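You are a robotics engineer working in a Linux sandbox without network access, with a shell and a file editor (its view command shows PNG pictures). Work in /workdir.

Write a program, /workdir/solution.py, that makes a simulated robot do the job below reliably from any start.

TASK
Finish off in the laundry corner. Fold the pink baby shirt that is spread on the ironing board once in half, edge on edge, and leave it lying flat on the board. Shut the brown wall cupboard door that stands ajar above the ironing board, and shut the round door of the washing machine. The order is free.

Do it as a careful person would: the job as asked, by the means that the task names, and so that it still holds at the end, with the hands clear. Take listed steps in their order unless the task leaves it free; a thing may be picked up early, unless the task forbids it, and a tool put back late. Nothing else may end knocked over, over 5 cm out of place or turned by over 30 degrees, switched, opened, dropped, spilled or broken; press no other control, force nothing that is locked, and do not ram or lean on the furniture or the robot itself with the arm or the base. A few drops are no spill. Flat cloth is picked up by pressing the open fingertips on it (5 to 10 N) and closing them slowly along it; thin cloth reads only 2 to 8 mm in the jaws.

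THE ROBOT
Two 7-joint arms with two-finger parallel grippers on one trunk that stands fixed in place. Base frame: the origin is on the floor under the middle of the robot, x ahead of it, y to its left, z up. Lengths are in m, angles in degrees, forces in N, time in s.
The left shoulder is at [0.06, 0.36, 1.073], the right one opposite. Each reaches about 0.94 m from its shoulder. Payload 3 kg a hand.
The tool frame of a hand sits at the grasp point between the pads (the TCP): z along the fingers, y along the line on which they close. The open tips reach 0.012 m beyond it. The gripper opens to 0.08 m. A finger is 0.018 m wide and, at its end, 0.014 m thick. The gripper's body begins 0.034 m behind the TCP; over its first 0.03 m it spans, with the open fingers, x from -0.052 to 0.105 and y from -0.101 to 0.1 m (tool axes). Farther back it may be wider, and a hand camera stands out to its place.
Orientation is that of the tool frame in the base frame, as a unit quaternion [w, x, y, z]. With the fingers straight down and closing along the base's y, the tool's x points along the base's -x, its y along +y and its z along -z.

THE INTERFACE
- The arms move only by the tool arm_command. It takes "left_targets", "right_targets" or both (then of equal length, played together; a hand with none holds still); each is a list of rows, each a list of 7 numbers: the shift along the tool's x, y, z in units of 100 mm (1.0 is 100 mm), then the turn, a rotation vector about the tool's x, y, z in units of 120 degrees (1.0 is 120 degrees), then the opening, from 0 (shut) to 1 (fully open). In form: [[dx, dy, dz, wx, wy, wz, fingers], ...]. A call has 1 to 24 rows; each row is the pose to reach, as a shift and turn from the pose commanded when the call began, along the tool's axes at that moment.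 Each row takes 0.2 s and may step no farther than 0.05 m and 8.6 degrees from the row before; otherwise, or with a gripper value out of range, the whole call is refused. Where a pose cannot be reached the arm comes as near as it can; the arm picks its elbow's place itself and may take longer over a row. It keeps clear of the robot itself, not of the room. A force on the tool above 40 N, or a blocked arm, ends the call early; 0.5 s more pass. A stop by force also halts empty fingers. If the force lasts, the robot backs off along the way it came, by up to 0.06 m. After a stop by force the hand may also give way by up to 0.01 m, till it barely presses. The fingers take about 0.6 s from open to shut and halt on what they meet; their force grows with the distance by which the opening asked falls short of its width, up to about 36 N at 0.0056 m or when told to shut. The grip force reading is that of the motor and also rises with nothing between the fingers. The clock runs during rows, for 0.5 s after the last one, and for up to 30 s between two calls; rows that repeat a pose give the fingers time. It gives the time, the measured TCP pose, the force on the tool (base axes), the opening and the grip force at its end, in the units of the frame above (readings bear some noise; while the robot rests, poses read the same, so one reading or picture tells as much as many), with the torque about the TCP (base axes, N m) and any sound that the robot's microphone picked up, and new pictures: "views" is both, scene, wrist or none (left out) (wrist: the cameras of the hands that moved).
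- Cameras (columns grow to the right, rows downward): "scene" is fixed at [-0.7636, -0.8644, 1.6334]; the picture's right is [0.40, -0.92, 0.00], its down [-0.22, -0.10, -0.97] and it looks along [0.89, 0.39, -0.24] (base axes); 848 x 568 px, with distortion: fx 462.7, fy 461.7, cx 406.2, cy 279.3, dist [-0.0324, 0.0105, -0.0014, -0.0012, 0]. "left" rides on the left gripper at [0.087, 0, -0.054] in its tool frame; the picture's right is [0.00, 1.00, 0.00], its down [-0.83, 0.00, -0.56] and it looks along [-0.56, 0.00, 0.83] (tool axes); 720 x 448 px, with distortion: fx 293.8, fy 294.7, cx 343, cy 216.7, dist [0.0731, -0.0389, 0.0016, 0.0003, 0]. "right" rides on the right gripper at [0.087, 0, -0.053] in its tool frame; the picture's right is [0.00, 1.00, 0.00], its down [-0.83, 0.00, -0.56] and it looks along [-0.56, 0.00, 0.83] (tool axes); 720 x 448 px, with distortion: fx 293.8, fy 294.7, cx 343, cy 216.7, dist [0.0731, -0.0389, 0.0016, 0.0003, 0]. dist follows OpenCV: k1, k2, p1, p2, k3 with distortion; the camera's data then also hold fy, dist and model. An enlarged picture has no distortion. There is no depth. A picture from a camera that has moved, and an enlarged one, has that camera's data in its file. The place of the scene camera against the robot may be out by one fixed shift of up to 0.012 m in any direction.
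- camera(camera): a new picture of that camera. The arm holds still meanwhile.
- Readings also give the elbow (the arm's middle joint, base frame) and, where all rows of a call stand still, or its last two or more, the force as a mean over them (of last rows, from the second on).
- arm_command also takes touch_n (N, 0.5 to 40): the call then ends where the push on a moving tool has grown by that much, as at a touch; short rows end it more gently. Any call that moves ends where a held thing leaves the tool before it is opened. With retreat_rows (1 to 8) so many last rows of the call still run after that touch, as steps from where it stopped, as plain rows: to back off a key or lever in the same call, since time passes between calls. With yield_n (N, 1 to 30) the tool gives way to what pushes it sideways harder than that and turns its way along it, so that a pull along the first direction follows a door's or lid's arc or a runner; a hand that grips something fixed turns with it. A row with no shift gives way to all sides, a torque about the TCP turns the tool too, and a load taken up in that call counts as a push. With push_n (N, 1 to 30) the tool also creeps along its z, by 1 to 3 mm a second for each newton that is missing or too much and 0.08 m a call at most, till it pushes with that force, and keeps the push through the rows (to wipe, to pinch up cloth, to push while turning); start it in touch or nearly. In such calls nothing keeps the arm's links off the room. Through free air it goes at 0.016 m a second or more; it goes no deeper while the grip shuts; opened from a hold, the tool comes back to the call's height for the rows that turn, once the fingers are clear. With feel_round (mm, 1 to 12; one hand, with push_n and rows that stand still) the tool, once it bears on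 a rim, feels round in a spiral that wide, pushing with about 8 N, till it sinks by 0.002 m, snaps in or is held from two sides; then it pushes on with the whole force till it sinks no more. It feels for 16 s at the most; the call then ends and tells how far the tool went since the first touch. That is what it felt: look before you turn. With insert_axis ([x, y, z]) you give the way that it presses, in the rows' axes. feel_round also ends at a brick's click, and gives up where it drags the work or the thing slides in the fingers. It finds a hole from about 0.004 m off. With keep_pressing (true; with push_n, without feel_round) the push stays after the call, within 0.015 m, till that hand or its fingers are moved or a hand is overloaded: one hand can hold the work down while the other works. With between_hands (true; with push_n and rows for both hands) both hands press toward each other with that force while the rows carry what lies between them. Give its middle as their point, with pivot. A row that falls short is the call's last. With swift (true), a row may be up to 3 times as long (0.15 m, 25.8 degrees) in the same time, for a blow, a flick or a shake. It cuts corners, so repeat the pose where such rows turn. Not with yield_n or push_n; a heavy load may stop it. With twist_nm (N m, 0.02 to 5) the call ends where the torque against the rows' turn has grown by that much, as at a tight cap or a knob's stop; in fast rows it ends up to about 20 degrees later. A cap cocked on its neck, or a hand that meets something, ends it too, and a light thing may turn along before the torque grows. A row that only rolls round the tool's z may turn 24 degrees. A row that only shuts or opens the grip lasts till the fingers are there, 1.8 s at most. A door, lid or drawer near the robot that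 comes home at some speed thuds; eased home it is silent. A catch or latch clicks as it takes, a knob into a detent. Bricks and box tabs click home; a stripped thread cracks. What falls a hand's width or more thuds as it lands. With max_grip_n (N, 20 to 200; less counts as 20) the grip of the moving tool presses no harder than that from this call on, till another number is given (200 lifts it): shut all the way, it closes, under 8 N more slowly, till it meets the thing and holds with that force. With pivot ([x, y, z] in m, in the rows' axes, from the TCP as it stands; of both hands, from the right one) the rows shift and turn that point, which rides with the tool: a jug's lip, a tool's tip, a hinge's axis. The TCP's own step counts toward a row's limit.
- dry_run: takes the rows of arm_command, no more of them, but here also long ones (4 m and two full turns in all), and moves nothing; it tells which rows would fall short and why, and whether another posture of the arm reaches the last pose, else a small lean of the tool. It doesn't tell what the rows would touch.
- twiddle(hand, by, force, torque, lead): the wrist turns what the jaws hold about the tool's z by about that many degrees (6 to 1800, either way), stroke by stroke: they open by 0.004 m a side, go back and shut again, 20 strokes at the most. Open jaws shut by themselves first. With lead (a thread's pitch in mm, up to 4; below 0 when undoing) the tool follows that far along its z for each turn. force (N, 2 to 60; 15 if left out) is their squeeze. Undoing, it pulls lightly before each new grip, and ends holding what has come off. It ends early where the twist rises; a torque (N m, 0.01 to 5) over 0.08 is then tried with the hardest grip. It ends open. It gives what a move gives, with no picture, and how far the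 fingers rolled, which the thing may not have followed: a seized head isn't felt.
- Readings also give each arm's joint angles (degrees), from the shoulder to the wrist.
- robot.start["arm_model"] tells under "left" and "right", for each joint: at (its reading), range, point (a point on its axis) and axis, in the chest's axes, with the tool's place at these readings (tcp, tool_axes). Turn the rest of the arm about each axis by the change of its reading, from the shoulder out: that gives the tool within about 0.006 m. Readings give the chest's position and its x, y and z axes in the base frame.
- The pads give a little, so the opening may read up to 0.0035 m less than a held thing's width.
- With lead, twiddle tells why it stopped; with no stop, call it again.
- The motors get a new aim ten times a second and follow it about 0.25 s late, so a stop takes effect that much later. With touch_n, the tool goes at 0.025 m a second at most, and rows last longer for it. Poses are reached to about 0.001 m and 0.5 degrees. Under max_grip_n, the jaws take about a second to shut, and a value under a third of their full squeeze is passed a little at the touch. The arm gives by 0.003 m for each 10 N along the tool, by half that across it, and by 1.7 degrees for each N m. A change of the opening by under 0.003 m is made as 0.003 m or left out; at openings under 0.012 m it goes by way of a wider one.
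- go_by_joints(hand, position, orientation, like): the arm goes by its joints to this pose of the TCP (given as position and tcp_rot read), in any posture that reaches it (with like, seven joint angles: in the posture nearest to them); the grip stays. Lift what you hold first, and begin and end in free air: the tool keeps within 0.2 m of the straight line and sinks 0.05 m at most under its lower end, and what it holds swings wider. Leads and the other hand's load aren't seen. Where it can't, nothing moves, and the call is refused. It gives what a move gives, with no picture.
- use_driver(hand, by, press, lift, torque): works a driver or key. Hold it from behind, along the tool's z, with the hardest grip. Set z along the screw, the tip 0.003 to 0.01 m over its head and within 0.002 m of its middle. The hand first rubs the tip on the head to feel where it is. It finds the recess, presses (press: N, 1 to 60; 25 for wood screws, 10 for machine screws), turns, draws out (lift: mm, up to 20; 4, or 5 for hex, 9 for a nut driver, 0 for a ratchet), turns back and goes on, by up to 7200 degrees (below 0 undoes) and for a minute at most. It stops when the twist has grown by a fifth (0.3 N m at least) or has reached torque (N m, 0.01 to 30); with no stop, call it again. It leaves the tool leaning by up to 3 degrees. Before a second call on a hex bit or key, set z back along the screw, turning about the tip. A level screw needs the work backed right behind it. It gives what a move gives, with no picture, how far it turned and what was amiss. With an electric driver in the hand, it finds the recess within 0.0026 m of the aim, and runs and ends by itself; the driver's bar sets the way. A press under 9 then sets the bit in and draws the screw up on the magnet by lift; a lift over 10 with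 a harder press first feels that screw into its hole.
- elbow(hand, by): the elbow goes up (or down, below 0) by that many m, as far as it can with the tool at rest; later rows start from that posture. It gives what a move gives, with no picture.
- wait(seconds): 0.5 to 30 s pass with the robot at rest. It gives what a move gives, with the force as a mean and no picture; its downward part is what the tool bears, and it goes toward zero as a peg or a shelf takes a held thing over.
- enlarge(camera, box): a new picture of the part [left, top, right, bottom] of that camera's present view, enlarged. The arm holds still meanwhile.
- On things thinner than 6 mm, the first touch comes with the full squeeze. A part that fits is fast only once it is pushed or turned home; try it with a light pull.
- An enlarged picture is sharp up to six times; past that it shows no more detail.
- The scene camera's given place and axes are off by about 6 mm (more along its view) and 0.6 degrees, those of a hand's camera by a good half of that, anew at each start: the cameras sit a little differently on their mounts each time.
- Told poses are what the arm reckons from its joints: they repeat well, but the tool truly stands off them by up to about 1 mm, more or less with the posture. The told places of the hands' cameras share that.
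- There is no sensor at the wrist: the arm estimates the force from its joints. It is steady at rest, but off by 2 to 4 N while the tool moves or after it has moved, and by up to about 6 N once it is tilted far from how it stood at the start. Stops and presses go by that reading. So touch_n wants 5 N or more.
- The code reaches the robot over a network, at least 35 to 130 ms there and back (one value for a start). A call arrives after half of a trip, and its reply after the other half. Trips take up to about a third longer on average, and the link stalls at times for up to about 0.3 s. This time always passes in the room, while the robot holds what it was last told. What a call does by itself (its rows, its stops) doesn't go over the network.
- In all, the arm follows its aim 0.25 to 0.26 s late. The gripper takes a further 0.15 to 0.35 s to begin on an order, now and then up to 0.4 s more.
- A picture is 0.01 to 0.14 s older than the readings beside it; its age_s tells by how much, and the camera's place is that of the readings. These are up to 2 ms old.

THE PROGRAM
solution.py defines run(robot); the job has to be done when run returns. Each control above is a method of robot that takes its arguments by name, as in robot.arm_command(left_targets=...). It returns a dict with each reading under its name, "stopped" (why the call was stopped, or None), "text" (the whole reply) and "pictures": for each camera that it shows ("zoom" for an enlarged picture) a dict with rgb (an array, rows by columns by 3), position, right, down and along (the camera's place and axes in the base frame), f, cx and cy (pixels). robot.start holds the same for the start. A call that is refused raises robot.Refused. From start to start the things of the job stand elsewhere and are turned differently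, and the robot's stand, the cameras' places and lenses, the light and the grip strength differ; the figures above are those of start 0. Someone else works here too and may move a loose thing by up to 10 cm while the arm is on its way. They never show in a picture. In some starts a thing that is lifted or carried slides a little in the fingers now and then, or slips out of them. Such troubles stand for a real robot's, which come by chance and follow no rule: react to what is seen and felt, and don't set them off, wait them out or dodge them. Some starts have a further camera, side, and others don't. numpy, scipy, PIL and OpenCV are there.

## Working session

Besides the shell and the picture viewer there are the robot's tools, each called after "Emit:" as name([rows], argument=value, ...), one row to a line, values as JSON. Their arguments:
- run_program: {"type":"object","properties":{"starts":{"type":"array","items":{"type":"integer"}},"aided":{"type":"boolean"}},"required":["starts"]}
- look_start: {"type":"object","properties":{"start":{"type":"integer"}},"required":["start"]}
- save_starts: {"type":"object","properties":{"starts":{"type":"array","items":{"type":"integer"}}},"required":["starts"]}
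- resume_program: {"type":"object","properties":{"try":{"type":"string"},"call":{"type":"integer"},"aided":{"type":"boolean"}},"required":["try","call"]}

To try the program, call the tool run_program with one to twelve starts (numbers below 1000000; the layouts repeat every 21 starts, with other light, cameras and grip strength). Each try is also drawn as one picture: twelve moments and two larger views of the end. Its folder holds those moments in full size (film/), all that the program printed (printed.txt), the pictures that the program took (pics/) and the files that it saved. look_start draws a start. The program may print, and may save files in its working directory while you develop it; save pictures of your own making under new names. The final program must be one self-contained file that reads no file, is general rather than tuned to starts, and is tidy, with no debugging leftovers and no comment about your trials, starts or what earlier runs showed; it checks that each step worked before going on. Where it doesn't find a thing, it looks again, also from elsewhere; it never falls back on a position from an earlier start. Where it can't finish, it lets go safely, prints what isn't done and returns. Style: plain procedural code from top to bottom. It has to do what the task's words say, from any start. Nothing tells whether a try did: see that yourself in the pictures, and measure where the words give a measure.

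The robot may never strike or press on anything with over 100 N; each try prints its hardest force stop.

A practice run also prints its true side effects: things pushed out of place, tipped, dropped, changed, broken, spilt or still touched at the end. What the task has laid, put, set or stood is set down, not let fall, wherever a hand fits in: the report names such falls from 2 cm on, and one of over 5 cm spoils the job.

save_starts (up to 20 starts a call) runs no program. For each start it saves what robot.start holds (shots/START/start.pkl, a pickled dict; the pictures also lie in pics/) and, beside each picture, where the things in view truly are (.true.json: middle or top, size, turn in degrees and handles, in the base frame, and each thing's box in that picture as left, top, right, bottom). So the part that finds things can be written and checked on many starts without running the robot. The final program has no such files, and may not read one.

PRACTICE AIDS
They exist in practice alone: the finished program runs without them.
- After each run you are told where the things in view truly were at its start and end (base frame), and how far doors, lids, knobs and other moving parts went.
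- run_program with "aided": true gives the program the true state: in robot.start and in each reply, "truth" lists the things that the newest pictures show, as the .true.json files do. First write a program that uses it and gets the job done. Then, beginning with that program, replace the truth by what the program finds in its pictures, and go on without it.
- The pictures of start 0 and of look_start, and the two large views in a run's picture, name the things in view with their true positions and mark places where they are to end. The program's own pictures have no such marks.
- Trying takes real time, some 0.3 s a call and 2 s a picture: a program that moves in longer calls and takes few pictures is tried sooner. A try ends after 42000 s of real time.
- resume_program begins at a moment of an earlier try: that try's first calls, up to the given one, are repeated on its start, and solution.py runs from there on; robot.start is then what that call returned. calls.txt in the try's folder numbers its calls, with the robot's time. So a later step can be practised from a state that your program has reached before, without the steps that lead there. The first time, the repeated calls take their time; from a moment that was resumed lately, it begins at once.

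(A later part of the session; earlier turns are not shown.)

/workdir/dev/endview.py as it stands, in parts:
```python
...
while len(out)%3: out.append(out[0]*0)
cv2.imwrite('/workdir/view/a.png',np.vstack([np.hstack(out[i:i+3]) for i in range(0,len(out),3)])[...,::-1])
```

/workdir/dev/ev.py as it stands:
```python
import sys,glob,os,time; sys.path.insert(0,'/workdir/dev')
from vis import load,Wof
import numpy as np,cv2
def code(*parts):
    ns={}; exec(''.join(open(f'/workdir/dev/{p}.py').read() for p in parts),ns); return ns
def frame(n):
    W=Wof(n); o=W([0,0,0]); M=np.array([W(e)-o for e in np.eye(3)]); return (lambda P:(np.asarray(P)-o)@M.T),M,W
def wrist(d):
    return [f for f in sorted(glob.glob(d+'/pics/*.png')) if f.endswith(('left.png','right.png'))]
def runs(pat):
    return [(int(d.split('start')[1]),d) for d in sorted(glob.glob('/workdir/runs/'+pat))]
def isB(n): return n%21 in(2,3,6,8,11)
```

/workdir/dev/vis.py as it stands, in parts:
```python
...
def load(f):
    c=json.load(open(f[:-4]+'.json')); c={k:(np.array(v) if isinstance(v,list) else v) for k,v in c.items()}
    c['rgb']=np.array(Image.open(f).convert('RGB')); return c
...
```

Emit:
run_program(starts=[126,127,130,131,133,135,136,138,128,132,134,137])

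```text
start 126: the program ran to its end; ended at 187 s after 65 calls; force stops 1, the hardest at 40 N; side effects: none; picture: runs/008_start126/film.png
truly, at the start (base frame, m): mending cupboard left door middle [0.397, -0.411, 1.774], turned to 25.0 degrees (shut 0.0, open 100.0); washing machine door middle [0.745, 0.337, 0.442], turned to 30.0 degrees (shut 0.0, open 130.0); pink baby shirt middle [0.418, -0.56, 0.88], its own corners [[0.389, -0.347, 0.882], [0.205, -0.53, 0.881], [0.26, -0.801, 0.882], [0.66, -0.402, 0.882]], 100% lying open; ironing board top top [0.362, -0.599, 0.879], turned -135.0 degrees
truly, at the end (base frame, m): mending cupboard left door middle [0.446, -0.48, 1.774], turned to 0.0 degrees (shut 0.0, open 100.0); washing machine door middle [0.811, 0.232, 0.442], turned to 0.0 degrees (shut 0.0, open 130.0); pink baby shirt middle [0.44, -0.535, 0.883], its own corners [[0.317, -0.43, 0.896], [0.3, -0.432, 0.885], [0.352, -0.706, 0.882], [0.362, -0.694, 0.889]], 56% lying open; ironing board top top [0.362, -0.599, 0.879], turned -135.0 degrees; washing machine program dial middle [0.811, 0.243, 0.776], turned to 0.0 degrees (shut 0.0, open 315.0)
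truly, parts that move: mending cupboard left door turns from 0 (shut) to 100 (open) degrees: 25 at the start, 0 to 25 on the way, 0 at the end; washing machine door turns from 0 (shut) to 130 (open) degrees: 30 at the start, -0 to 30 on the way, 0 at the end; washing machine program dial turns from 0 (shut) to 315 (open) degrees: 0 at the start, 0 to 0 on the way, 0 at the end; mending cupboard right door turns from 0 (shut) to 100 (open) degrees: 0 at the start, 0 to 0 on the way, 0 at the end; washing machine power button slides from 0 (shut) to 2 (open) mm: -0 at the start, -0 to -0 on the way, -0 at the end; washing machine soap drawer slides from 0 (shut) to 200 (open) mm: 0 at the start, 0 to 0 on the way, 0 at the end; washing machine drum turns from 0 (shut) to 120 (open) degrees: 0 at the start, 0 to 0 on the way, 0 at the end
Trouble: a move was stopped: stopped in row 1 (left hand): the force on the tool passed its limit at 40 N (the readings are from after the stop); the commanded pose is now the measured one
Not done: shutting the washing machine
Trouble: the arms find no way to fold the shirt
Trouble: the arms find no way to fold the shirt

start 127: the program ran to its end; ended at 182 s after 64 calls; force stops 1, the hardest at 40 N; side effects: none; picture: runs/008_start127/film.png
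truly, at the start (base frame, m): mending cupboard left door middle [0.397, -0.411, 1.774], turned to 25.0 degrees (shut 0.0, open 100.0); washing machine door middle [0.745, 0.337, 0.442], turned to 30.0 degrees (shut 0.0, open 130.0); pink baby shirt middle [0.418, -0.56, 0.88], its own corners [[0.389, -0.347, 0.882], [0.205, -0.53, 0.881], [0.26, -0.801, 0.882], [0.66, -0.402, 0.882]], 100% lying open; ironing board top top [0.362, -0.599, 0.879], turned -135.0 degrees; green clothes peg middle [0.522, -0.55, 1.525], turned -134.0 degrees; yellow clothes peg middle [0.556, -0.514, 1.525], turned -134.0 degrees; green clothes peg middle [0.54, -0.534, 1.525], turned -139.0 degrees; yellow clothes peg middle [0.572, -0.5, 1.525], turned -137.0 degrees; blue clothes peg middle [0.591, -0.485, 1.525], turned -133.0 degrees; blue clothes peg middle [0.604, -0.464, 1.525], turned -137.0 degrees; red clothes peg middle [0.624, -0.451, 1.525], turned -132.0 degrees; red clothes peg middle [0.641, -0.431, 1.525], turned -135.0 degrees; green clothes peg middle [0.586, -0.586, 1.525], turned -133.0 degrees; green clothes peg middle [0.569, -0.603, 1.525], turned -135.0 degrees; yellow clothes peg middle [0.609, -0.567, 1.525], turned -131.0 degrees; yellow clothes peg middle [0.625, -0.548, 1.525], turned -133.0 degrees
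truly, at the end (base frame, m): mending cupboard left door middle [0.446, -0.48, 1.774], turned to 0.0 degrees (shut 0.0, open 100.0); washing machine door middle [0.811, 0.232, 0.442], turned to 0.0 degrees (shut 0.0, open 130.0); pink baby shirt middle [0.439, -0.54, 0.883], its own corners [[0.306, -0.432, 0.891], [0.301, -0.438, 0.882], [0.359, -0.712, 0.882], [0.36, -0.687, 0.899]], 55% lying open; ironing board top top [0.362, -0.599, 0.879], turned -135.0 degrees; washing machine program dial middle [0.811, 0.243, 0.776], turned to 0.0 degrees (shut 0.0, open 315.0)
truly, parts that move: mending cupboard left door turns from 0 (shut) to 100 (open) degrees: 25 at the start, 0 to 25 on the way, 0 at the end; washing machine door turns from 0 (shut) to 130 (open) degrees: 30 at the start, -0 to 30 on the way, 0 at the end; washing machine program dial turns from 0 (shut) to 315 (open) degrees: 0 at the start, 0 to 0 on the way, 0 at the end; washing machine power button slides from 0 (shut) to 2 (open) mm: -0 at the start, -0 to -0 on the way, -0 at the end; washing machine soap drawer slides from 0 (shut) to 200 (open) mm: 0 at the start, 0 to 0 on the way, 0 at the end; washing machine drum turns from 0 (shut) to 120 (open) degrees: 0 at the start, 0 to 0 on the way, 0 at the end
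Trouble: a move was stopped: stopped in row 1 (left hand): the force on the tool passed its limit at 40 N (the readings are from after the stop); the commanded pose is now the measured one
Not done: shutting the washing machine
Trouble: the arms find no way to fold the shirt
Trouble: the arms find no way to fold the shirt

start 130: the program ran to its end; ended at 154 s after 59 calls; force stops 0; side effects: none; picture: runs/008_start130/film.png
truly, at the start (base frame, m): mending cupboard left door middle [0.397, -0.411, 1.774], turned to 25.0 degrees (shut 0.0, open 100.0); washing machine door middle [0.745, 0.337, 0.442], turned to 30.0 degrees (shut 0.0, open 130.0); pink baby shirt middle [0.418, -0.56, 0.88], its own corners [[0.389, -0.347, 0.882], [0.205, -0.53, 0.881], [0.26, -0.801, 0.882], [0.66, -0.402, 0.882]], 100% lying open; ironing board top top [0.362, -0.599, 0.879], turned -135.0 degrees; green clothes peg middle [0.522, -0.55, 1.525], turned -134.0 degrees; yellow clothes peg middle [0.556, -0.514, 1.525], turned -134.0 degrees; green clothes peg middle [0.54, -0.534, 1.525], turned -139.0 degrees; yellow clothes peg middle [0.572, -0.5, 1.525], turned -137.0 degrees; blue clothes peg middle [0.591, -0.485, 1.525], turned -133.0 degrees; blue clothes peg middle [0.604, -0.464, 1.525], turned -137.0 degrees; red clothes peg middle [0.624, -0.451, 1.525], turned -132.0 degrees; green clothes peg middle [0.586, -0.586, 1.525], turned -133.0 degrees; green clothes peg middle [0.569, -0.603, 1.525], turned -135.0 degrees; yellow clothes peg middle [0.609, -0.567, 1.525], turned -131.0 degrees; yellow clothes peg middle [0.625, -0.548, 1.525], turned -133.0 degrees; blue clothes peg middle [0.64, -0.537, 1.525], turned -133.0 degrees
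truly, at the end (base frame, m): mending cupboard left door middle [0.446, -0.48, 1.774], turned to 0.0 degrees (shut 0.0, open 100.0); washing machine door middle [0.811, 0.232, 0.442], turned to -0.0 degrees (shut 0.0, open 130.0); pink baby shirt middle [0.443, -0.534, 0.883], its own corners [[0.314, -0.427, 0.896], [0.301, -0.434, 0.88], [0.358, -0.705, 0.882], [0.363, -0.692, 0.89]], 55% lying open; ironing board top top [0.362, -0.599, 0.879], turned -135.0 degrees; washing machine program dial middle [0.811, 0.243, 0.776], turned to 0.0 degrees (shut 0.0, open 315.0)
truly, parts that move: mending cupboard left door turns from 0 (shut) to 100 (open) degrees: 25 at the start, 0 to 25 on the way, 0 at the end; washing machine door turns from 0 (shut) to 130 (open) degrees: 30 at the start, -0 to 30 on the way, -0 at the end; washing machine program dial turns from 0 (shut) to 315 (open) degrees: 0 at the start, 0 to 0 on the way, 0 at the end; washing machine power button slides from 0 (shut) to 2 (open) mm: -0 at the start, -0 to -0 on the way, -0 at the end; washing machine soap drawer slides from 0 (shut) to 200 (open) mm: 0 at the start, 0 to 0 on the way, 0 at the end; washing machine drum turns from 0 (shut) to 120 (open) degrees: 0 at the start, 0 to 0 on the way, 0 at the end

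start 131: the program ran to its end; ended at 182 s after 65 calls; force stops 1, the hardest at 40 N; side effects: none; picture: runs/008_start131/film.png
truly, at the start (base frame, m): mending cupboard left door middle [0.397, -0.411, 1.774], turned to 25.0 degrees (shut 0.0, open 100.0); washing machine door middle [0.745, 0.337, 0.442], turned to 30.0 degrees (shut 0.0, open 130.0); pink baby shirt middle [0.418, -0.56, 0.88], its own corners [[0.389, -0.347, 0.882], [0.205, -0.53, 0.881], [0.26, -0.801, 0.882], [0.66, -0.402, 0.882]], 100% lying open; ironing board top top [0.362, -0.599, 0.879], turned -135.0 degrees; green clothes peg middle [0.522, -0.55, 1.525], turned -134.0 degrees; yellow clothes peg middle [0.556, -0.514, 1.525], turned -134.0 degrees; green clothes peg middle [0.54, -0.534, 1.525], turned -139.0 degrees; yellow clothes peg middle [0.572, -0.5, 1.525], turned -137.0 degrees; blue clothes peg middle [0.591, -0.485, 1.525], turned -133.0 degrees; blue clothes peg middle [0.604, -0.464, 1.525], turned -137.0 degrees; red clothes peg middle [0.624, -0.451, 1.525], turned -132.0 degrees; tape roll middle [0.415, -0.654, 1.527], turned -132.0 degrees; red clothes peg middle [0.641, -0.431, 1.525], turned -135.0 degrees; green clothes peg middle [0.586, -0.586, 1.525], turned -133.0 degrees; green clothes peg middle [0.569, -0.603, 1.525], turned -135.0 degrees; yellow clothes peg middle [0.609, -0.567, 1.525], turned -131.0 degrees
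truly, at the end (base frame, m): mending cupboard left door middle [0.446, -0.48, 1.774], turned to 0.0 degrees (shut 0.0, open 100.0); washing machine door middle [0.811, 0.232, 0.442], turned to 0.0 degrees (shut 0.0, open 130.0); pink baby shirt middle [0.435, -0.538, 0.883], its own corners [[0.299, -0.441, 0.888], [0.299, -0.427, 0.88], [0.349, -0.703, 0.882], [0.356, -0.702, 0.89]], 55% lying open; ironing board top top [0.362, -0.599, 0.879], turned -135.0 degrees; washing machine program dial middle [0.811, 0.243, 0.776], turned to 0.0 degrees (shut 0.0, open 315.0)
truly, parts that move: mending cupboard left door turns from 0 (shut) to 100 (open) degrees: 25 at the start, 0 to 25 on the way, 0 at the end; washing machine door turns from 0 (shut) to 130 (open) degrees: 30 at the start, -0 to 30 on the way, 0 at the end; washing machine program dial turns from 0 (shut) to 315 (open) degrees: 0 at the start, 0 to 0 on the way, 0 at the end; washing machine power button slides from 0 (shut) to 2 (open) mm: -0 at the start, -0 to -0 on the way, -0 at the end; washing machine soap drawer slides from 0 (shut) to 200 (open) mm: 0 at the start, 0 to 0 on the way, 0 at the end; washing machine drum turns from 0 (shut) to 120 (open) degrees: 0 at the start, 0 to 0 on the way, 0 at the end
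Trouble: a move was stopped: stopped in row 1 (left hand): the force on the tool passed its limit at 40 N (the readings are from after the stop); the commanded pose is now the measured one
Not done: shutting the washing machine
Trouble: the arms find no way to fold the shirt
Trouble: the arms find no way to fold the shirt

start 133: the program ran to its end; ended at 191 s after 68 calls; force stops 1, the hardest at 40 N; side effects: none; picture: runs/008_start133/film.png
truly, at the start (base frame, m): mending cupboard left door middle [0.397, -0.411, 1.774], turned to 25.0 degrees (shut 0.0, open 100.0); washing machine door middle [0.745, 0.337, 0.442], turned to 30.0 degrees (shut 0.0, open 130.0); pink baby shirt middle [0.418, -0.56, 0.88], its own corners [[0.389, -0.347, 0.882], [0.205, -0.53, 0.881], [0.26, -0.801, 0.882], [0.66, -0.402, 0.882]], 100% lying open; ironing board top top [0.362, -0.599, 0.879], turned -135.0 degrees; green clothes peg middle [0.522, -0.55, 1.525], turned -134.0 degrees; yellow clothes peg middle [0.556, -0.514, 1.525], turned -134.0 degrees; green clothes peg middle [0.54, -0.534, 1.525], turned -139.0 degrees; yellow clothes peg middle [0.572, -0.5, 1.525], turned -137.0 degrees; blue clothes peg middle [0.591, -0.485, 1.525], turned -133.0 degrees; blue clothes peg middle [0.604, -0.464, 1.525], turned -137.0 degrees; red clothes peg middle [0.624, -0.451, 1.525], turned -132.0 degrees; red clothes peg middle [0.641, -0.431, 1.525], turned -135.0 degrees; green clothes peg middle [0.586, -0.586, 1.525], turned -133.0 degrees; green clothes peg middle [0.569, -0.603, 1.525], turned -135.0 degrees; yellow clothes peg middle [0.609, -0.567, 1.525], turned -131.0 degrees; yellow clothes peg middle [0.625, -0.548, 1.525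], turned -133.0 degrees
truly, at the end (base frame, m): mending cupboard left door middle [0.446, -0.48, 1.774], turned to 0.0 degrees (shut 0.0, open 100.0); washing machine door middle [0.811, 0.232, 0.442], turned to 0.0 degrees (shut 0.0, open 130.0); pink baby shirt middle [0.438, -0.54, 0.883], its own corners [[0.307, -0.432, 0.893], [0.301, -0.437, 0.885], [0.356, -0.711, 0.882], [0.354, -0.698, 0.891]], 56% lying open; ironing board top top [0.362, -0.599, 0.879], turned -135.0 degrees; washing machine program dial middle [0.811, 0.243, 0.776], turned to 0.0 degrees (shut 0.0, open 315.0)
truly, parts that move: mending cupboard left door turns from 0 (shut) to 100 (open) degrees: 25 at the start, 0 to 25 on the way, 0 at the end; washing machine door turns from 0 (shut) to 130 (open) degrees: 30 at the start, -0 to 30 on the way, 0 at the end; washing machine program dial turns from 0 (shut) to 315 (open) degrees: 0 at the start, 0 to 0 on the way, 0 at the end; washing machine power button slides from 0 (shut) to 2 (open) mm: -0 at the start, -0 to -0 on the way, -0 at the end; washing machine soap drawer slides from 0 (shut) to 200 (open) mm: 0 at the start, 0 to 0 on the way, 0 at the end; washing machine drum turns from 0 (shut) to 120 (open) degrees: 0 at the start, 0 to 0 on the way, 0 at the end
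Trouble: a move was stopped: stopped in row 1 (left hand): the force on the tool passed its limit at 40 N (the readings are from after the stop); the commanded pose is now the measured one
Not done: shutting the washing machine
Trouble: the arms find no way to fold the shirt
Trouble: the arms find no way to fold the shirt

start 135: the program ran to its end; ended at 179 s after 64 calls; force stops 1, the hardest at 40 N; side effects: none; picture: runs/008_start135/film.png
truly, at the start (base frame, m): mending cupboard left door middle [0.397, -0.411, 1.774], turned to 25.0 degrees (shut 0.0, open 100.0); washing machine door middle [0.745, 0.337, 0.442], turned to 30.0 degrees (shut 0.0, open 130.0); pink baby shirt middle [0.418, -0.56, 0.88], its own corners [[0.389, -0.347, 0.882], [0.205, -0.53, 0.881], [0.26, -0.801, 0.882], [0.66, -0.402, 0.882]], 100% lying open; ironing board top top [0.362, -0.599, 0.879], turned -135.0 degrees; green clothes peg middle [0.522, -0.55, 1.525], turned -134.0 degrees; yellow clothes peg middle [0.556, -0.514, 1.525], turned -134.0 degrees; green clothes peg middle [0.54, -0.534, 1.525], turned -139.0 degrees; blue clothes peg middle [0.604, -0.464, 1.525], turned -137.0 degrees; red clothes peg middle [0.641, -0.431, 1.525], turned -135.0 degrees
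truly, at the end (base frame, m): mending cupboard left door middle [0.446, -0.48, 1.774], turned to 0.0 degrees (shut 0.0, open 100.0); washing machine door middle [0.811, 0.232, 0.442], turned to 0.0 degrees (shut 0.0, open 130.0); pink baby shirt middle [0.432, -0.539, 0.883], its own corners [[0.294, -0.444, 0.888], [0.298, -0.426, 0.88], [0.348, -0.702, 0.882], [0.358, -0.7, 0.895]], 55% lying open; ironing board top top [0.362, -0.599, 0.879], turned -135.0 degrees; washing machine program dial middle [0.811, 0.243, 0.776], turned to 0.0 degrees (shut 0.0, open 315.0)
truly, parts that move: mending cupboard left door turns from 0 (shut) to 100 (open) degrees: 25 at the start, 0 to 25 on the way, 0 at the end; washing machine door turns from 0 (shut) to 130 (open) degrees: 30 at the start, -0 to 30 on the way, 0 at the end; washing machine program dial turns from 0 (shut) to 315 (open) degrees: 0 at the start, 0 to 0 on the way, 0 at the end; mending cupboard right door turns from 0 (shut) to 100 (open) degrees: 0 at the start, 0 to 0 on the way, 0 at the end; washing machine power button slides from 0 (shut) to 2 (open) mm: -0 at the start, -0 to -0 on the way, -0 at the end; washing machine soap drawer slides from 0 (shut) to 200 (open) mm: 0 at the start, 0 to 0 on the way, 0 at the end; washing machine drum turns from 0 (shut) to 120 (open) degrees: 0 at the start, 0 to 0 on the way, 0 at the end
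Trouble: a move was stopped: stopped in row 1 (left hand): the force on the tool passed its limit at 40 N (the readings are from after the stop); the commanded pose is now the measured one
Not done: shutting the washing machine
Trouble: the arms find no way to fold the shirt
Trouble: the arms find no way to fold the shirt

start 136: the program ran to its end; ended at 189 s after 65 calls; force stops 1, the hardest at 40 N; side effects: none; picture: runs/008_start136/film.png
truly, at the start (base frame, m): mending cupboard left door middle [0.397, -0.411, 1.774], turned to 25.0 degrees (shut 0.0, open 100.0); washing machine door middle [0.745, 0.337, 0.442], turned to 30.0 degrees (shut 0.0, open 130.0); pink baby shirt middle [0.418, -0.56, 0.88], its own corners [[0.389, -0.347, 0.882], [0.205, -0.53, 0.881], [0.26, -0.801, 0.882], [0.66, -0.402, 0.882]], 100% lying open; ironing board top top [0.362, -0.599, 0.879], turned -135.0 degrees; green clothes peg middle [0.522, -0.55, 1.525], turned -134.0 degrees; yellow clothes peg middle [0.556, -0.514, 1.525], turned -134.0 degrees; green clothes peg middle [0.54, -0.534, 1.525], turned -139.0 degrees; yellow clothes peg middle [0.572, -0.5, 1.525], turned -137.0 degrees; blue clothes peg middle [0.591, -0.485, 1.525], turned -133.0 degrees; blue clothes peg middle [0.604, -0.464, 1.525], turned -137.0 degrees; red clothes peg middle [0.624, -0.451, 1.525], turned -132.0 degrees; green clothes peg middle [0.586, -0.586, 1.525], turned -133.0 degrees; green clothes peg middle [0.569, -0.603, 1.525], turned -135.0 degrees; yellow clothes peg middle [0.609, -0.567, 1.525], turned -131.0 degrees; yellow clothes peg middle [0.625, -0.548, 1.525], turned -133.0 degrees; blue clothes peg middle [0.64, -0.537, 1.525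], turned -133.0 degrees
truly, at the end (base frame, m): mending cupboard left door middle [0.446, -0.48, 1.774], turned to 0.0 degrees (shut 0.0, open 100.0); washing machine door middle [0.811, 0.232, 0.442], turned to 0.0 degrees (shut 0.0, open 130.0); pink baby shirt middle [0.435, -0.539, 0.882], its own corners [[0.294, -0.447, 0.888], [0.301, -0.426, 0.88], [0.351, -0.701, 0.882], [0.355, -0.707, 0.89]], 57% lying open; ironing board top top [0.362, -0.599, 0.879], turned -135.0 degrees; washing machine program dial middle [0.811, 0.243, 0.776], turned to 0.0 degrees (shut 0.0, open 315.0)
truly, parts that move: mending cupboard left door turns from 0 (shut) to 100 (open) degrees: 25 at the start, 0 to 25 on the way, 0 at the end; washing machine door turns from 0 (shut) to 130 (open) degrees: 30 at the start, -0 to 30 on the way, 0 at the end; washing machine program dial turns from 0 (shut) to 315 (open) degrees: 0 at the start, 0 to 0 on the way, 0 at the end; washing machine power button slides from 0 (shut) to 2 (open) mm: -0 at the start, -0 to -0 on the way, -0 at the end; washing machine soap drawer slides from 0 (shut) to 200 (open) mm: 0 at the start, 0 to 0 on the way, 0 at the end; washing machine drum turns from 0 (shut) to 120 (open) degrees: 0 at the start, 0 to 0 on the way, 0 at the end
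Trouble: a move was stopped: stopped in row 1 (left hand): the force on the tool passed its limit at 40 N (the readings are from after the stop); the commanded pose is now the measured one
Not done: shutting the washing machine
Trouble: the arms find no way to fold the shirt
Trouble: the arms find no way to fold the shirt

start 138: the program ran to its end; ended at 436 s after 179 calls; force stops 1, the hardest at 40 N; side effects: none; picture: runs/008_start138/film.png
truly, at the start (base frame, m): mending cupboard left door middle [0.397, -0.411, 1.774], turned to 25.0 degrees (shut 0.0, open 100.0); washing machine door middle [0.745, 0.337, 0.442], turned to 30.0 degrees (shut 0.0, open 130.0); pink baby shirt middle [0.418, -0.56, 0.88], its own corners [[0.389, -0.347, 0.882], [0.205, -0.53, 0.881], [0.26, -0.801, 0.882], [0.66, -0.402, 0.882]], 100% lying open; ironing board top top [0.362, -0.599, 0.879], turned -135.0 degrees; green clothes peg middle [0.522, -0.55, 1.525], turned -134.0 degrees; yellow clothes peg middle [0.556, -0.514, 1.525], turned -134.0 degrees; green clothes peg middle [0.54, -0.534, 1.525], turned -139.0 degrees; yellow clothes peg middle [0.572, -0.5, 1.525], turned -137.0 degrees; green clothes peg middle [0.586, -0.586, 1.525], turned -133.0 degrees; green clothes peg middle [0.569, -0.603, 1.525], turned -135.0 degrees; yellow clothes peg middle [0.609, -0.567, 1.525], turned -131.0 degrees; yellow clothes peg middle [0.625, -0.548, 1.525], turned -133.0 degrees; blue clothes peg middle [0.64, -0.537, 1.525], turned -133.0 degrees; blue clothes peg middle [0.662, -0.517, 1.525], turned -135.0 degrees; red clothes peg middle [0.677, -0.504, 1.525], turned -132.0 degrees
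truly, at the end (base frame, m): mending cupboard left door middle [0.446, -0.48, 1.774], turned to 0.0 degrees (shut 0.0, open 100.0); washing machine door middle [0.811, 0.232, 0.442], turned to 0.0 degrees (shut 0.0, open 130.0); pink baby shirt middle [0.437, -0.533, 0.883], its own corners [[0.312, -0.427, 0.892], [0.293, -0.431, 0.885], [0.342, -0.706, 0.882], [0.369, -0.683, 0.893]], 56% lying open; ironing board top top [0.362, -0.599, 0.879], turned -135.0 degrees; washing machine program dial middle [0.811, 0.243, 0.776], turned to 0.0 degrees (shut 0.0, open 315.0)
truly, parts that move: mending cupboard left door turns from 0 (shut) to 100 (open) degrees: 25 at the start, 0 to 25 on the way, 0 at the end; washing machine door turns from 0 (shut) to 130 (open) degrees: 30 at the start, -0 to 30 on the way, 0 at the end; washing machine program dial turns from 0 (shut) to 315 (open) degrees: 0 at the start, 0 to 0 on the way, 0 at the end; washing machine power button slides from 0 (shut) to 2 (open) mm: -0 at the start, -0 to -0 on the way, -0 at the end; washing machine soap drawer slides from 0 (shut) to 200 (open) mm: 0 at the start, 0 to 0 on the way, 0 at the end; washing machine drum turns from 0 (shut) to 120 (open) degrees: 0 at the start, 0 to 0 on the way, 0 at the end
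Trouble: a move was stopped: stopped in row 1 (left hand): the force on the tool passed its limit at 40 N (the readings are from after the stop); the commanded pose is now the measured one
Not done: shutting the washing machine
Trouble: the shirt is no longer where it was seen

start 128: the program ran to its end; ended at 397 s after 115 calls; force stops 1, the hardest at 40 N; side effects: none; picture: runs/008_start128/film.png
truly, at the start (base frame, m): mending cupboard left door middle [0.571, 0.29, 1.774], turned to 25.0 degrees (shut 0.0, open 100.0); washing machine door middle [0.289, 1.065, 0.442], turned to 30.0 degrees (shut 0.0, open 130.0); pink baby shirt middle [0.692, 0.2, 0.88], its own corners [[0.52, 0.33, 0.882], [0.52, 0.07, 0.881], [0.751, -0.083, 0.882], [0.751, 0.483, 0.882]], 100% lying open; ironing board top top [0.68, 0.132, 0.879], turned -90.0 degrees
truly, at the end (base frame, m): mending cupboard left door middle [0.655, 0.275, 1.774], turned to 0.0 degrees (shut 0.0, open 100.0); washing machine door middle [0.409, 1.038, 0.442], turned to 0.0 degrees (shut 0.0, open 130.0); pink baby shirt middle [0.69, 0.304, 0.883], its own corners [[0.519, 0.328, 0.88], [0.519, 0.322, 0.891], [0.747, 0.476, 0.889], [0.753, 0.48, 0.882]], 54% lying open; ironing board top top [0.68, 0.132, 0.879], turned -90.0 degrees
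truly, parts that move: mending cupboard left door turns from 0 (shut) to 100 (open) degrees: 25 at the start, 0 to 25 on the way, 0 at the end; washing machine door turns from 0 (shut) to 130 (open) degrees: 30 at the start, -0 to 30 on the way, 0 at the end; mending cupboard right door turns from 0 (shut) to 100 (open) degrees: 0 at the start, 0 to 0 on the way, 0 at the end; washing machine program dial turns from 0 (shut) to 315 (open) degrees: 0 at the start, 0 to 0 on the way, 0 at the end; washing machine power button slides from 0 (shut) to 2 (open) mm: -0 at the start, -0 to -0 on the way, -0 at the end; washing machine soap drawer slides from 0 (shut) to 200 (open) mm: 0 at the start, 0 to 0 on the way, 0 at the end; washing machine drum turns from 0 (shut) to 120 (open) degrees: 0 at the start, 0 to 0 on the way, 0 at the end
Trouble: a move was stopped: stopped in row 1 (left hand): the force on the tool passed its limit at 40 N (the readings are from after the stop); the commanded pose is now the measured one
Trouble: no arm gets at the door
Trouble: no arm gets at the door
Not done: shutting the washing machine

start 132: the program ran to its end; ended at 303 s after 85 calls; force stops 1, the hardest at 40 N; side effects: none; picture: runs/008_start132/film.png
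truly, at the start (base frame, m): mending cupboard left door middle [0.571, 0.29, 1.774], turned to 25.0 degrees (shut 0.0, open 100.0); washing machine door middle [0.289, 1.065, 0.442], turned to 30.0 degrees (shut 0.0, open 130.0); pink baby shirt middle [0.692, 0.2, 0.88], its own corners [[0.52, 0.33, 0.882], [0.52, 0.07, 0.881], [0.751, -0.083, 0.882], [0.751, 0.483, 0.882]], 100% lying open; ironing board top top [0.68, 0.132, 0.879], turned -90.0 degrees; tape roll middle [0.756, 0.131, 1.527], turned -87.0 degrees
truly, at the end (base frame, m): mending cupboard left door middle [0.655, 0.275, 1.774], turned to 0.0 degrees (shut 0.0, open 100.0); washing machine door middle [0.409, 1.038, 0.442], turned to -0.0 degrees (shut 0.0, open 130.0); pink baby shirt middle [0.69, 0.303, 0.883], its own corners [[0.519, 0.327, 0.88], [0.521, 0.32, 0.892], [0.747, 0.475, 0.888], [0.752, 0.483, 0.882]], 55% lying open; ironing board top top [0.68, 0.132, 0.879], turned -90.0 degrees
truly, parts that move: mending cupboard left door turns from 0 (shut) to 100 (open) degrees: 25 at the start, 0 to 25 on the way, 0 at the end; washing machine door turns from 0 (shut) to 130 (open) degrees: 30 at the start, 0 to 30 on the way, -0 at the end; mending cupboard right door turns from 0 (shut) to 100 (open) degrees: 0 at the start, 0 to 0 on the way, 0 at the end; washing machine program dial turns from 0 (shut) to 315 (open) degrees: 0 at the start, 0 to 0 on the way, 0 at the end; washing machine power button slides from 0 (shut) to 2 (open) mm: -0 at the start, -0 to -0 on the way, -0 at the end; washing machine soap drawer slides from 0 (shut) to 200 (open) mm: 0 at the start, 0 to 0 on the way, 0 at the end; washing machine drum turns from 0 (shut) to 120 (open) degrees: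 0 at the start, 0 to 0 on the way, 0 at the end
Trouble: a move was stopped: stopped in row 1 (left hand): the force on the tool passed its limit at 40 N (the readings are from after the stop); the commanded pose is now the measured one
Trouble: no arm gets at the door
Trouble: no arm gets at the door
Not done: shutting the washing machine

start 134: the program ran to its end; ended at 339 s after 101 calls; force stops 1, the hardest at 40 N; side effects: none; picture: runs/008_start134/film.png
truly, at the start (base frame, m): mending cupboard left door middle [0.571, 0.29, 1.774], turned to 25.0 degrees (shut 0.0, open 100.0); washing machine door middle [0.289, 1.065, 0.442], turned to 30.0 degrees (shut 0.0, open 130.0); pink baby shirt middle [0.692, 0.2, 0.88], its own corners [[0.52, 0.33, 0.882], [0.52, 0.07, 0.881], [0.751, -0.083, 0.882], [0.751, 0.483, 0.882]], 100% lying open; ironing board top top [0.68, 0.132, 0.879], turned -90.0 degrees
truly, at the end (base frame, m): mending cupboard left door middle [0.655, 0.275, 1.774], turned to 0.0 degrees (shut 0.0, open 100.0); washing machine door middle [0.409, 1.038, 0.442], turned to 0.0 degrees (shut 0.0, open 130.0); pink baby shirt middle [0.689, 0.302, 0.883], its own corners [[0.519, 0.327, 0.88], [0.526, 0.316, 0.895], [0.748, 0.472, 0.888], [0.752, 0.48, 0.882]], 54% lying open; ironing board top top [0.68, 0.132, 0.879], turned -90.0 degrees
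truly, parts that move: mending cupboard left door turns from 0 (shut) to 100 (open) degrees: 25 at the start, 0 to 25 on the way, 0 at the end; washing machine door turns from 0 (shut) to 130 (open) degrees: 30 at the start, 0 to 30 on the way, 0 at the end; mending cupboard right door turns from 0 (shut) to 100 (open) degrees: 0 at the start, 0 to 0 on the way, 0 at the end; washing machine program dial turns from 0 (shut) to 315 (open) degrees: 0 at the start, 0 to 0 on the way, 0 at the end; washing machine power button slides from 0 (shut) to 2 (open) mm: -0 at the start, -0 to -0 on the way, -0 at the end; washing machine soap drawer slides from 0 (shut) to 200 (open) mm: 0 at the start, 0 to 0 on the way, 0 at the end; washing machine drum turns from 0 (shut) to 120 (open) degrees: 0 at the start, 0 to 0 on the way, 0 at the end
Trouble: a move was stopped: stopped in row 1 (left hand): the force on the tool passed its limit at 40 N (the readings are from after the stop); the commanded pose is now the measured one
Trouble: no arm gets at the door
Trouble: no arm gets at the door
Not done: shutting the washing machine

start 137: the program ran to its end; ended at 263 s after 77 calls; force stops 1, the hardest at 40 N; side effects: none; picture: runs/008_start137/film.png
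truly, at the start (base frame, m): mending cupboard left door middle [0.571, 0.29, 1.774], turned to 25.0 degrees (shut 0.0, open 100.0); washing machine door middle [0.289, 1.065, 0.442], turned to 30.0 degrees (shut 0.0, open 130.0); pink baby shirt middle [0.692, 0.2, 0.88], its own corners [[0.52, 0.33, 0.882], [0.52, 0.07, 0.881], [0.751, -0.083, 0.882], [0.751, 0.483, 0.882]], 100% lying open; ironing board top top [0.68, 0.132, 0.879], turned -90.0 degrees
truly, at the end (base frame, m): mending cupboard left door middle [0.655, 0.275, 1.774], turned to 0.0 degrees (shut 0.0, open 100.0); washing machine door middle [0.409, 1.038, 0.442], turned to 0.0 degrees (shut 0.0, open 130.0); pink baby shirt middle [0.69, 0.303, 0.883], its own corners [[0.519, 0.327, 0.88], [0.523, 0.315, 0.894], [0.75, 0.476, 0.888], [0.752, 0.481, 0.882]], 54% lying open; ironing board top top [0.68, 0.132, 0.879], turned -90.0 degrees
truly, parts that move: mending cupboard left door turns from 0 (shut) to 100 (open) degrees: 25 at the start, 0 to 25 on the way, 0 at the end; washing machine door turns from 0 (shut) to 130 (open) degrees: 30 at the start, 0 to 30 on the way, 0 at the end; mending cupboard right door turns from 0 (shut) to 100 (open) degrees: 0 at the start, 0 to 0 on the way, 0 at the end; washing machine program dial turns from 0 (shut) to 315 (open) degrees: 0 at the start, 0 to 0 on the way, 0 at the end; washing machine power button slides from 0 (shut) to 2 (open) mm: -0 at the start, -0 to -0 on the way, -0 at the end; washing machine start button slides from 0 (shut) to 2 (open) mm: -0 at the start, -0 to -0 on the way, -0 at the end; washing machine soap drawer slides from 0 (shut) to 200 (open) mm: 0 at the start, 0 to 0 on the way, 0 at the end; washing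 machine drum turns from 0 (shut) to 120 (open) degrees: 0 at the start, 0 to 0 on the way, 0 at the end
Trouble: a move was stopped: stopped in row 1 (left hand): the force on the tool passed its limit at 40 N (the readings are from after the stop); the commanded pose is now the measured one
Trouble: no arm gets at the door
Trouble: no arm gets at the door
Not done: shutting the washing machine
```

```bash
cd /workdir; for s in 126 127 130 131 133 135 136 138 128 132 134 137; do echo -n "$s: "; awk '/push left/{c++} /drum/{w=1} w&&/pushing/{printf "%s:%.1f/%.0f ", substr($3,1,1),$4*1000,$5}' runs/008_start$s/log.txt | cut -c1-230; echo; done; cut -c1-210 runs/008_start126/log.txt | sed -n '4,40p'
```

```text
126: F:24.4/3 F:23.3/6 F:22.7/9 F:22.2/10 F:21.4/13 F:20.8/16 F:19.9/19 F:19.0/22 

127: F:27.9/5 F:27.1/8 F:26.6/9 F:25.7/12 F:24.6/14 F:23.9/17 F:23.3/18 F:22.9/21 

130: F:17.9/6 F:16.9/8 F:16.4/10 F:15.2/12 F:14.3/16 F:13.5/17 F:12.9/19 T:2.5/3 

131: F:22.5/1 F:21.6/4 F:20.9/7 F:20.4/9 F:19.5/14 F:18.9/16 F:18.2/19 F:17.6/22 F:16.6/25 

133: F:22.7/5 F:22.2/7 F:21.7/10 F:21.3/12 F:20.3/16 F:19.9/17 F:19.4/20 F:18.7/23 F:18.0/26 F:17.4/29 F:16.8/33 

135: F:25.4/3 F:24.9/6 F:23.9/9 F:23.3/11 F:22.6/13 F:21.9/16 F:21.3/18 F:20.5/20 

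136: F:35.7/4 F:34.7/8 F:34.4/9 F:33.6/13 F:33.1/17 F:32.3/19 F:31.9/21 F:31.4/24 F:30.7/27 

138: F:9.8/4 F:8.9/8 F:8.2/11 F:7.5/13 F:7.0/15 F:6.1/18 F:5.3/21 F:4.6/24 F:4.3/25 F:-11.3/2 F:-11.3/5 F:-11.3/9 F:-11.3/14 F:-11.3/17 F:-11.4/21 F:-11.4/25 F:-11.4/30 F:-11.3/32 F:-11.4/38 F:-8.0/2 F:-8.0/5 F:-8.0/13 F:-8.0/17 F:-8.1

128: F:33.7/3 F:33.3/6 F:32.3/8 F:31.4/12 F:30.7/15 F:30.2/16 F:29.4/19 F:28.6/21 F:-10.2/1 F:-10.2/4 F:-10.2/9 F:-10.2/13 F:-10.2/17 F:-10.2/21 F:-10.3/26 F:-10.3/29 F:-10.3/33 F:-10.3/36 

132: F:28.6/3 F:27.9/5 F:27.3/8 F:26.5/11 F:25.9/14 F:25.1/16 F:24.5/20 F:23.7/22 F:23.1/24 

134: F:30.3/3 F:29.6/6 F:28.9/9 F:28.0/12 F:27.2/14 F:26.8/17 F:25.9/20 F:25.1/23 F:24.2/20 F:-17.2/1 F:-17.2/4 F:-17.2/9 F:-17.2/13 F:-17.3/17 F:-17.3/21 F:-17.3/26 F:-17.3/30 F:-17.4/33 F:-17.4/36 

137: F:28.7/4 F:28.2/6 F:27.3/9 F:26.3/13 F:25.7/16 F:25.1/18 F:24.4/21 F:23.6/24 F:23.2/27 

[50] cupboard {origin=[ 0.417 -0.485  1.52 ] angle=0}
[50] drum score 0.7447
[50] drum {centre=[0.823 0.221 0.448] heading=-0.793 radius=0.1696}
[62] hatch score 0.9244
[62] hatch {origin=[0.961 0.422 0.448] side=-1 angle=29.42 reach=0.2396 radius=0.1723}
[62] push left 0.05885 29.42 [0.961 0.422 0.448]
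[82] pushing False 0.0244 3.463
[83] pushing False 0.02334 5.734
[84] pushing False 0.0227 8.701
[84] pushing False 0.02221 10.39
[85] pushing False 0.02143 13.07
[86] pushing False 0.02079 16.18
[87] pushing False 0.01987 18.85
[88] pushing False 0.01902 21.62
[93] drum score 0.7447
[93] drum {centre=[0.823 0.221 0.448] heading=-0.793 radius=0.1696}
[93] hatch None
[93] hatch None
[93] hatch None
[93] hatch None
[93] hatch None
[93] hatch None
[93] hatch None
[111] shirt ([ 0.302 -0.445  0.87 ] 0.0005919 26767)
[111] folds [] 3
[122] shirt ([ 0.299 -0.447  0.87 ] 0.0002598 26732)
[122] folds [] 3
[138] shirt ([ 0.299 -0.446  0.876] 0.0005628 25817)
[138] folds [(1, 'right', 0, 0.07, -0.015), (1, 'right', 0, 0.1, 0.005), (1, 'right', 0, 0.14, 0.029), (1, 'right', 10, 0.07, -0.014), (1, 'right', 10, 0.1, 0.007), (1, 'right', 10, 0.14, 0.017)] 11
[144] spot [0.198 0.276 0.   ] [0.    0.004 0.   ] 0.9699
[150] pinch right [ 0.623 -0.403  0.893] 0.0032 8
[153] spot [0.017 0.126 0.   ] [0.    0.002 0.   ] 0.9811
[158] pinch left [ 0.395 -0.384  0.896] 0.0018 29.1
[161] carried [0.0032, 0.0018]
[164] carried [0.0032, 0.0018]
[166] carried [0.0032, 0.0018]
[168] carried [0.0032, 0.0018]
```

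```bash
cd /workdir; grep -v pushing runs/008_start138/log.txt | cut -c1-170 | sed -n '5,60p'
```

```text
[59] drum score 0.7333
[59] drum {centre=[0.809 0.225 0.458] heading=-0.7794 radius=0.168}
[72] hatch score 0.8946
[72] hatch {origin=[0.941 0.429 0.458] side=-1 angle=29.84 reach=0.238 radius=0.17}
[72] push left 0.06245 29.84 [0.941 0.429 0.458]
[107] drum score 0.7333
[107] drum {centre=[0.809 0.225 0.458] heading=-0.7794 radius=0.168}
[120] hatch score 0.8879
[120] hatch {origin=[0.937 0.433 0.458] side=-1 angle=0.1919 reach=0.238 radius=0.1691}
[120] push left 0.06836 0.1919 [0.937 0.433 0.458]
[157] hatch score 0.9014
[157] hatch {origin=[0.938 0.431 0.458] side=-1 angle=0.2393 reach=0.238 radius=0.1693}
[157] push left 0.05434 0.2393 [0.938 0.431 0.458]
[188] hatch score 0.8068
[188] hatch {origin=[0.938 0.431 0.458] side=-1 angle=0.1917 reach=0.238 radius=0.1696}
[188] push left 0.05429 0.1917 [0.938 0.431 0.458]
[219] hatch score 0.86
[219] hatch {origin=[0.938 0.432 0.458] side=-1 angle=0.2641 reach=0.238 radius=0.1693}
[219] push left 0.05522 0.2641 [0.938 0.432 0.458]
[251] hatch score 0.8833
[251] hatch {origin=[0.942 0.427 0.458] side=-1 angle=0.3397 reach=0.238 radius=0.1716}
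[251] push left 0.05969 0.3397 [0.942 0.427 0.458]
[283] hatch score 0.8443
[283] hatch {origin=[0.608 0.089 0.458] side=1 angle=0.02346 reach=0.238 radius=0.1718}
[283] push left 0.01896 0.02346 [0.608 0.089 0.458]
[316] hatch score 0.7688
[316] hatch {origin=[0.609 0.088 0.458] side=1 angle=0.07389 reach=0.238 radius=0.1728}
[316] push left 0.0228 0.07389 [0.609 0.088 0.458]
[347] shirt ([ 0.3   -0.442  0.888] 0.0005175 25259)
[347] folds [(1, 'right', 0, 0.14, -0.005), (1, 'right', 10, 0.14, -0.004)] 11
[353] spot [0.196 0.275 0.   ] [0.    0.004 0.   ] 0.9609
[359] pinch right [ 0.622 -0.396  0.893] 0.0026 31
[361] spot [0.017 0.126 0.   ] [-0.018  0.     0.   ] 0.9682
[364] carried [0.0026]
[385] shirt ([ 0.301 -0.441  0.884] 0.0005086 25562)
[385] folds [(1, 'right', 0, 0.1, -0.018), (1, 'right', 0, 0.14, -0.005), (1, 'right', 10, 0.1, -0.017), (1, 'right', 10, 0.14, -0.005)] 11
[390] spot [0.199 0.263 0.   ] [0. 0. 0.] 0.9585
[396] pinch right [ 0.614 -0.41   0.893] 0.0031 13.6
[399] spot [0.017 0.127 0.   ] [-0.014  0.002  0.   ] 0.9762
[405] pinch left [ 0.384 -0.37   0.896] 0.0021 11.2
[408] carried [0.0031, 0.0021]
[411] carried [0.0031, 0.0021]
[413] carried [0.0031, 0.0021]
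[416] carried [0.0031, 0.0021]
[423] carried [0.0031]
[436] result 0.5438 [0.314 0.287] [0.304 0.533]
```

```bash
cd /workdir; grep -h "shirt (" runs/00[78]_*/log.txt | awk '{printf "%s ", $0 ~ /\[ / ? $6 : $5}' | tr -d ']'; echo; cd dev; cat > hv.py <<'EOF'
from ev import *
ns=code('p1_base'); out=[]
for n,idx in((130,8),(130,10),(132,10)):
    d=f'/workdir/runs/008_start{n}'; B,M,W=frame(n); P=[load(f) for f in wrist(d)]
    p=P[idx]; ang=0 if (n,idx)==(130,10) else 30
    im=p['rgb'].copy(); im=cv2.resize(im,None,fx=2.5,fy=2.5,interpolation=cv2.INTER_CUBIC)
    for b in (20,30,40,53):
        q=np.array([.381,1.277,.443])+ns['turned']((0,0,1),-ang)@np.array([-.006,-(.239+.193*np.cos(np.radians(b))),.193*np.sin(np.radians(b))])
        u,v=ns['pixels'](p,W(q)[None,None]); u,v=int(u[0,0]*2.5),int(v[0,0]*2.5); cv2.circle(im,(u,v),4,(255,0,0),-1); cv2.putText(im,str(b),(u+6,v),0,.5,(255,255,0),1)
    out.append(im[max(v-280,0):max(v-280,0)+420,u-200:u+200])
cv2.imwrite('/workdir/view/a.png',np.hstack(out)[...,::-1])
EOF
python3 hv.py
```

```text
0.882 0.882 0.886 0.882 0.884 0.89 0.87 0.87 0.876 0.882 0.876 0.874 0.882 0.874 0.886 0.892 0.888 0.878 0.876 0.872 0.872 0.882 0.876 0.876 0.876 0.878 0.884 0.878 0.882 0.888 0.884 
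```

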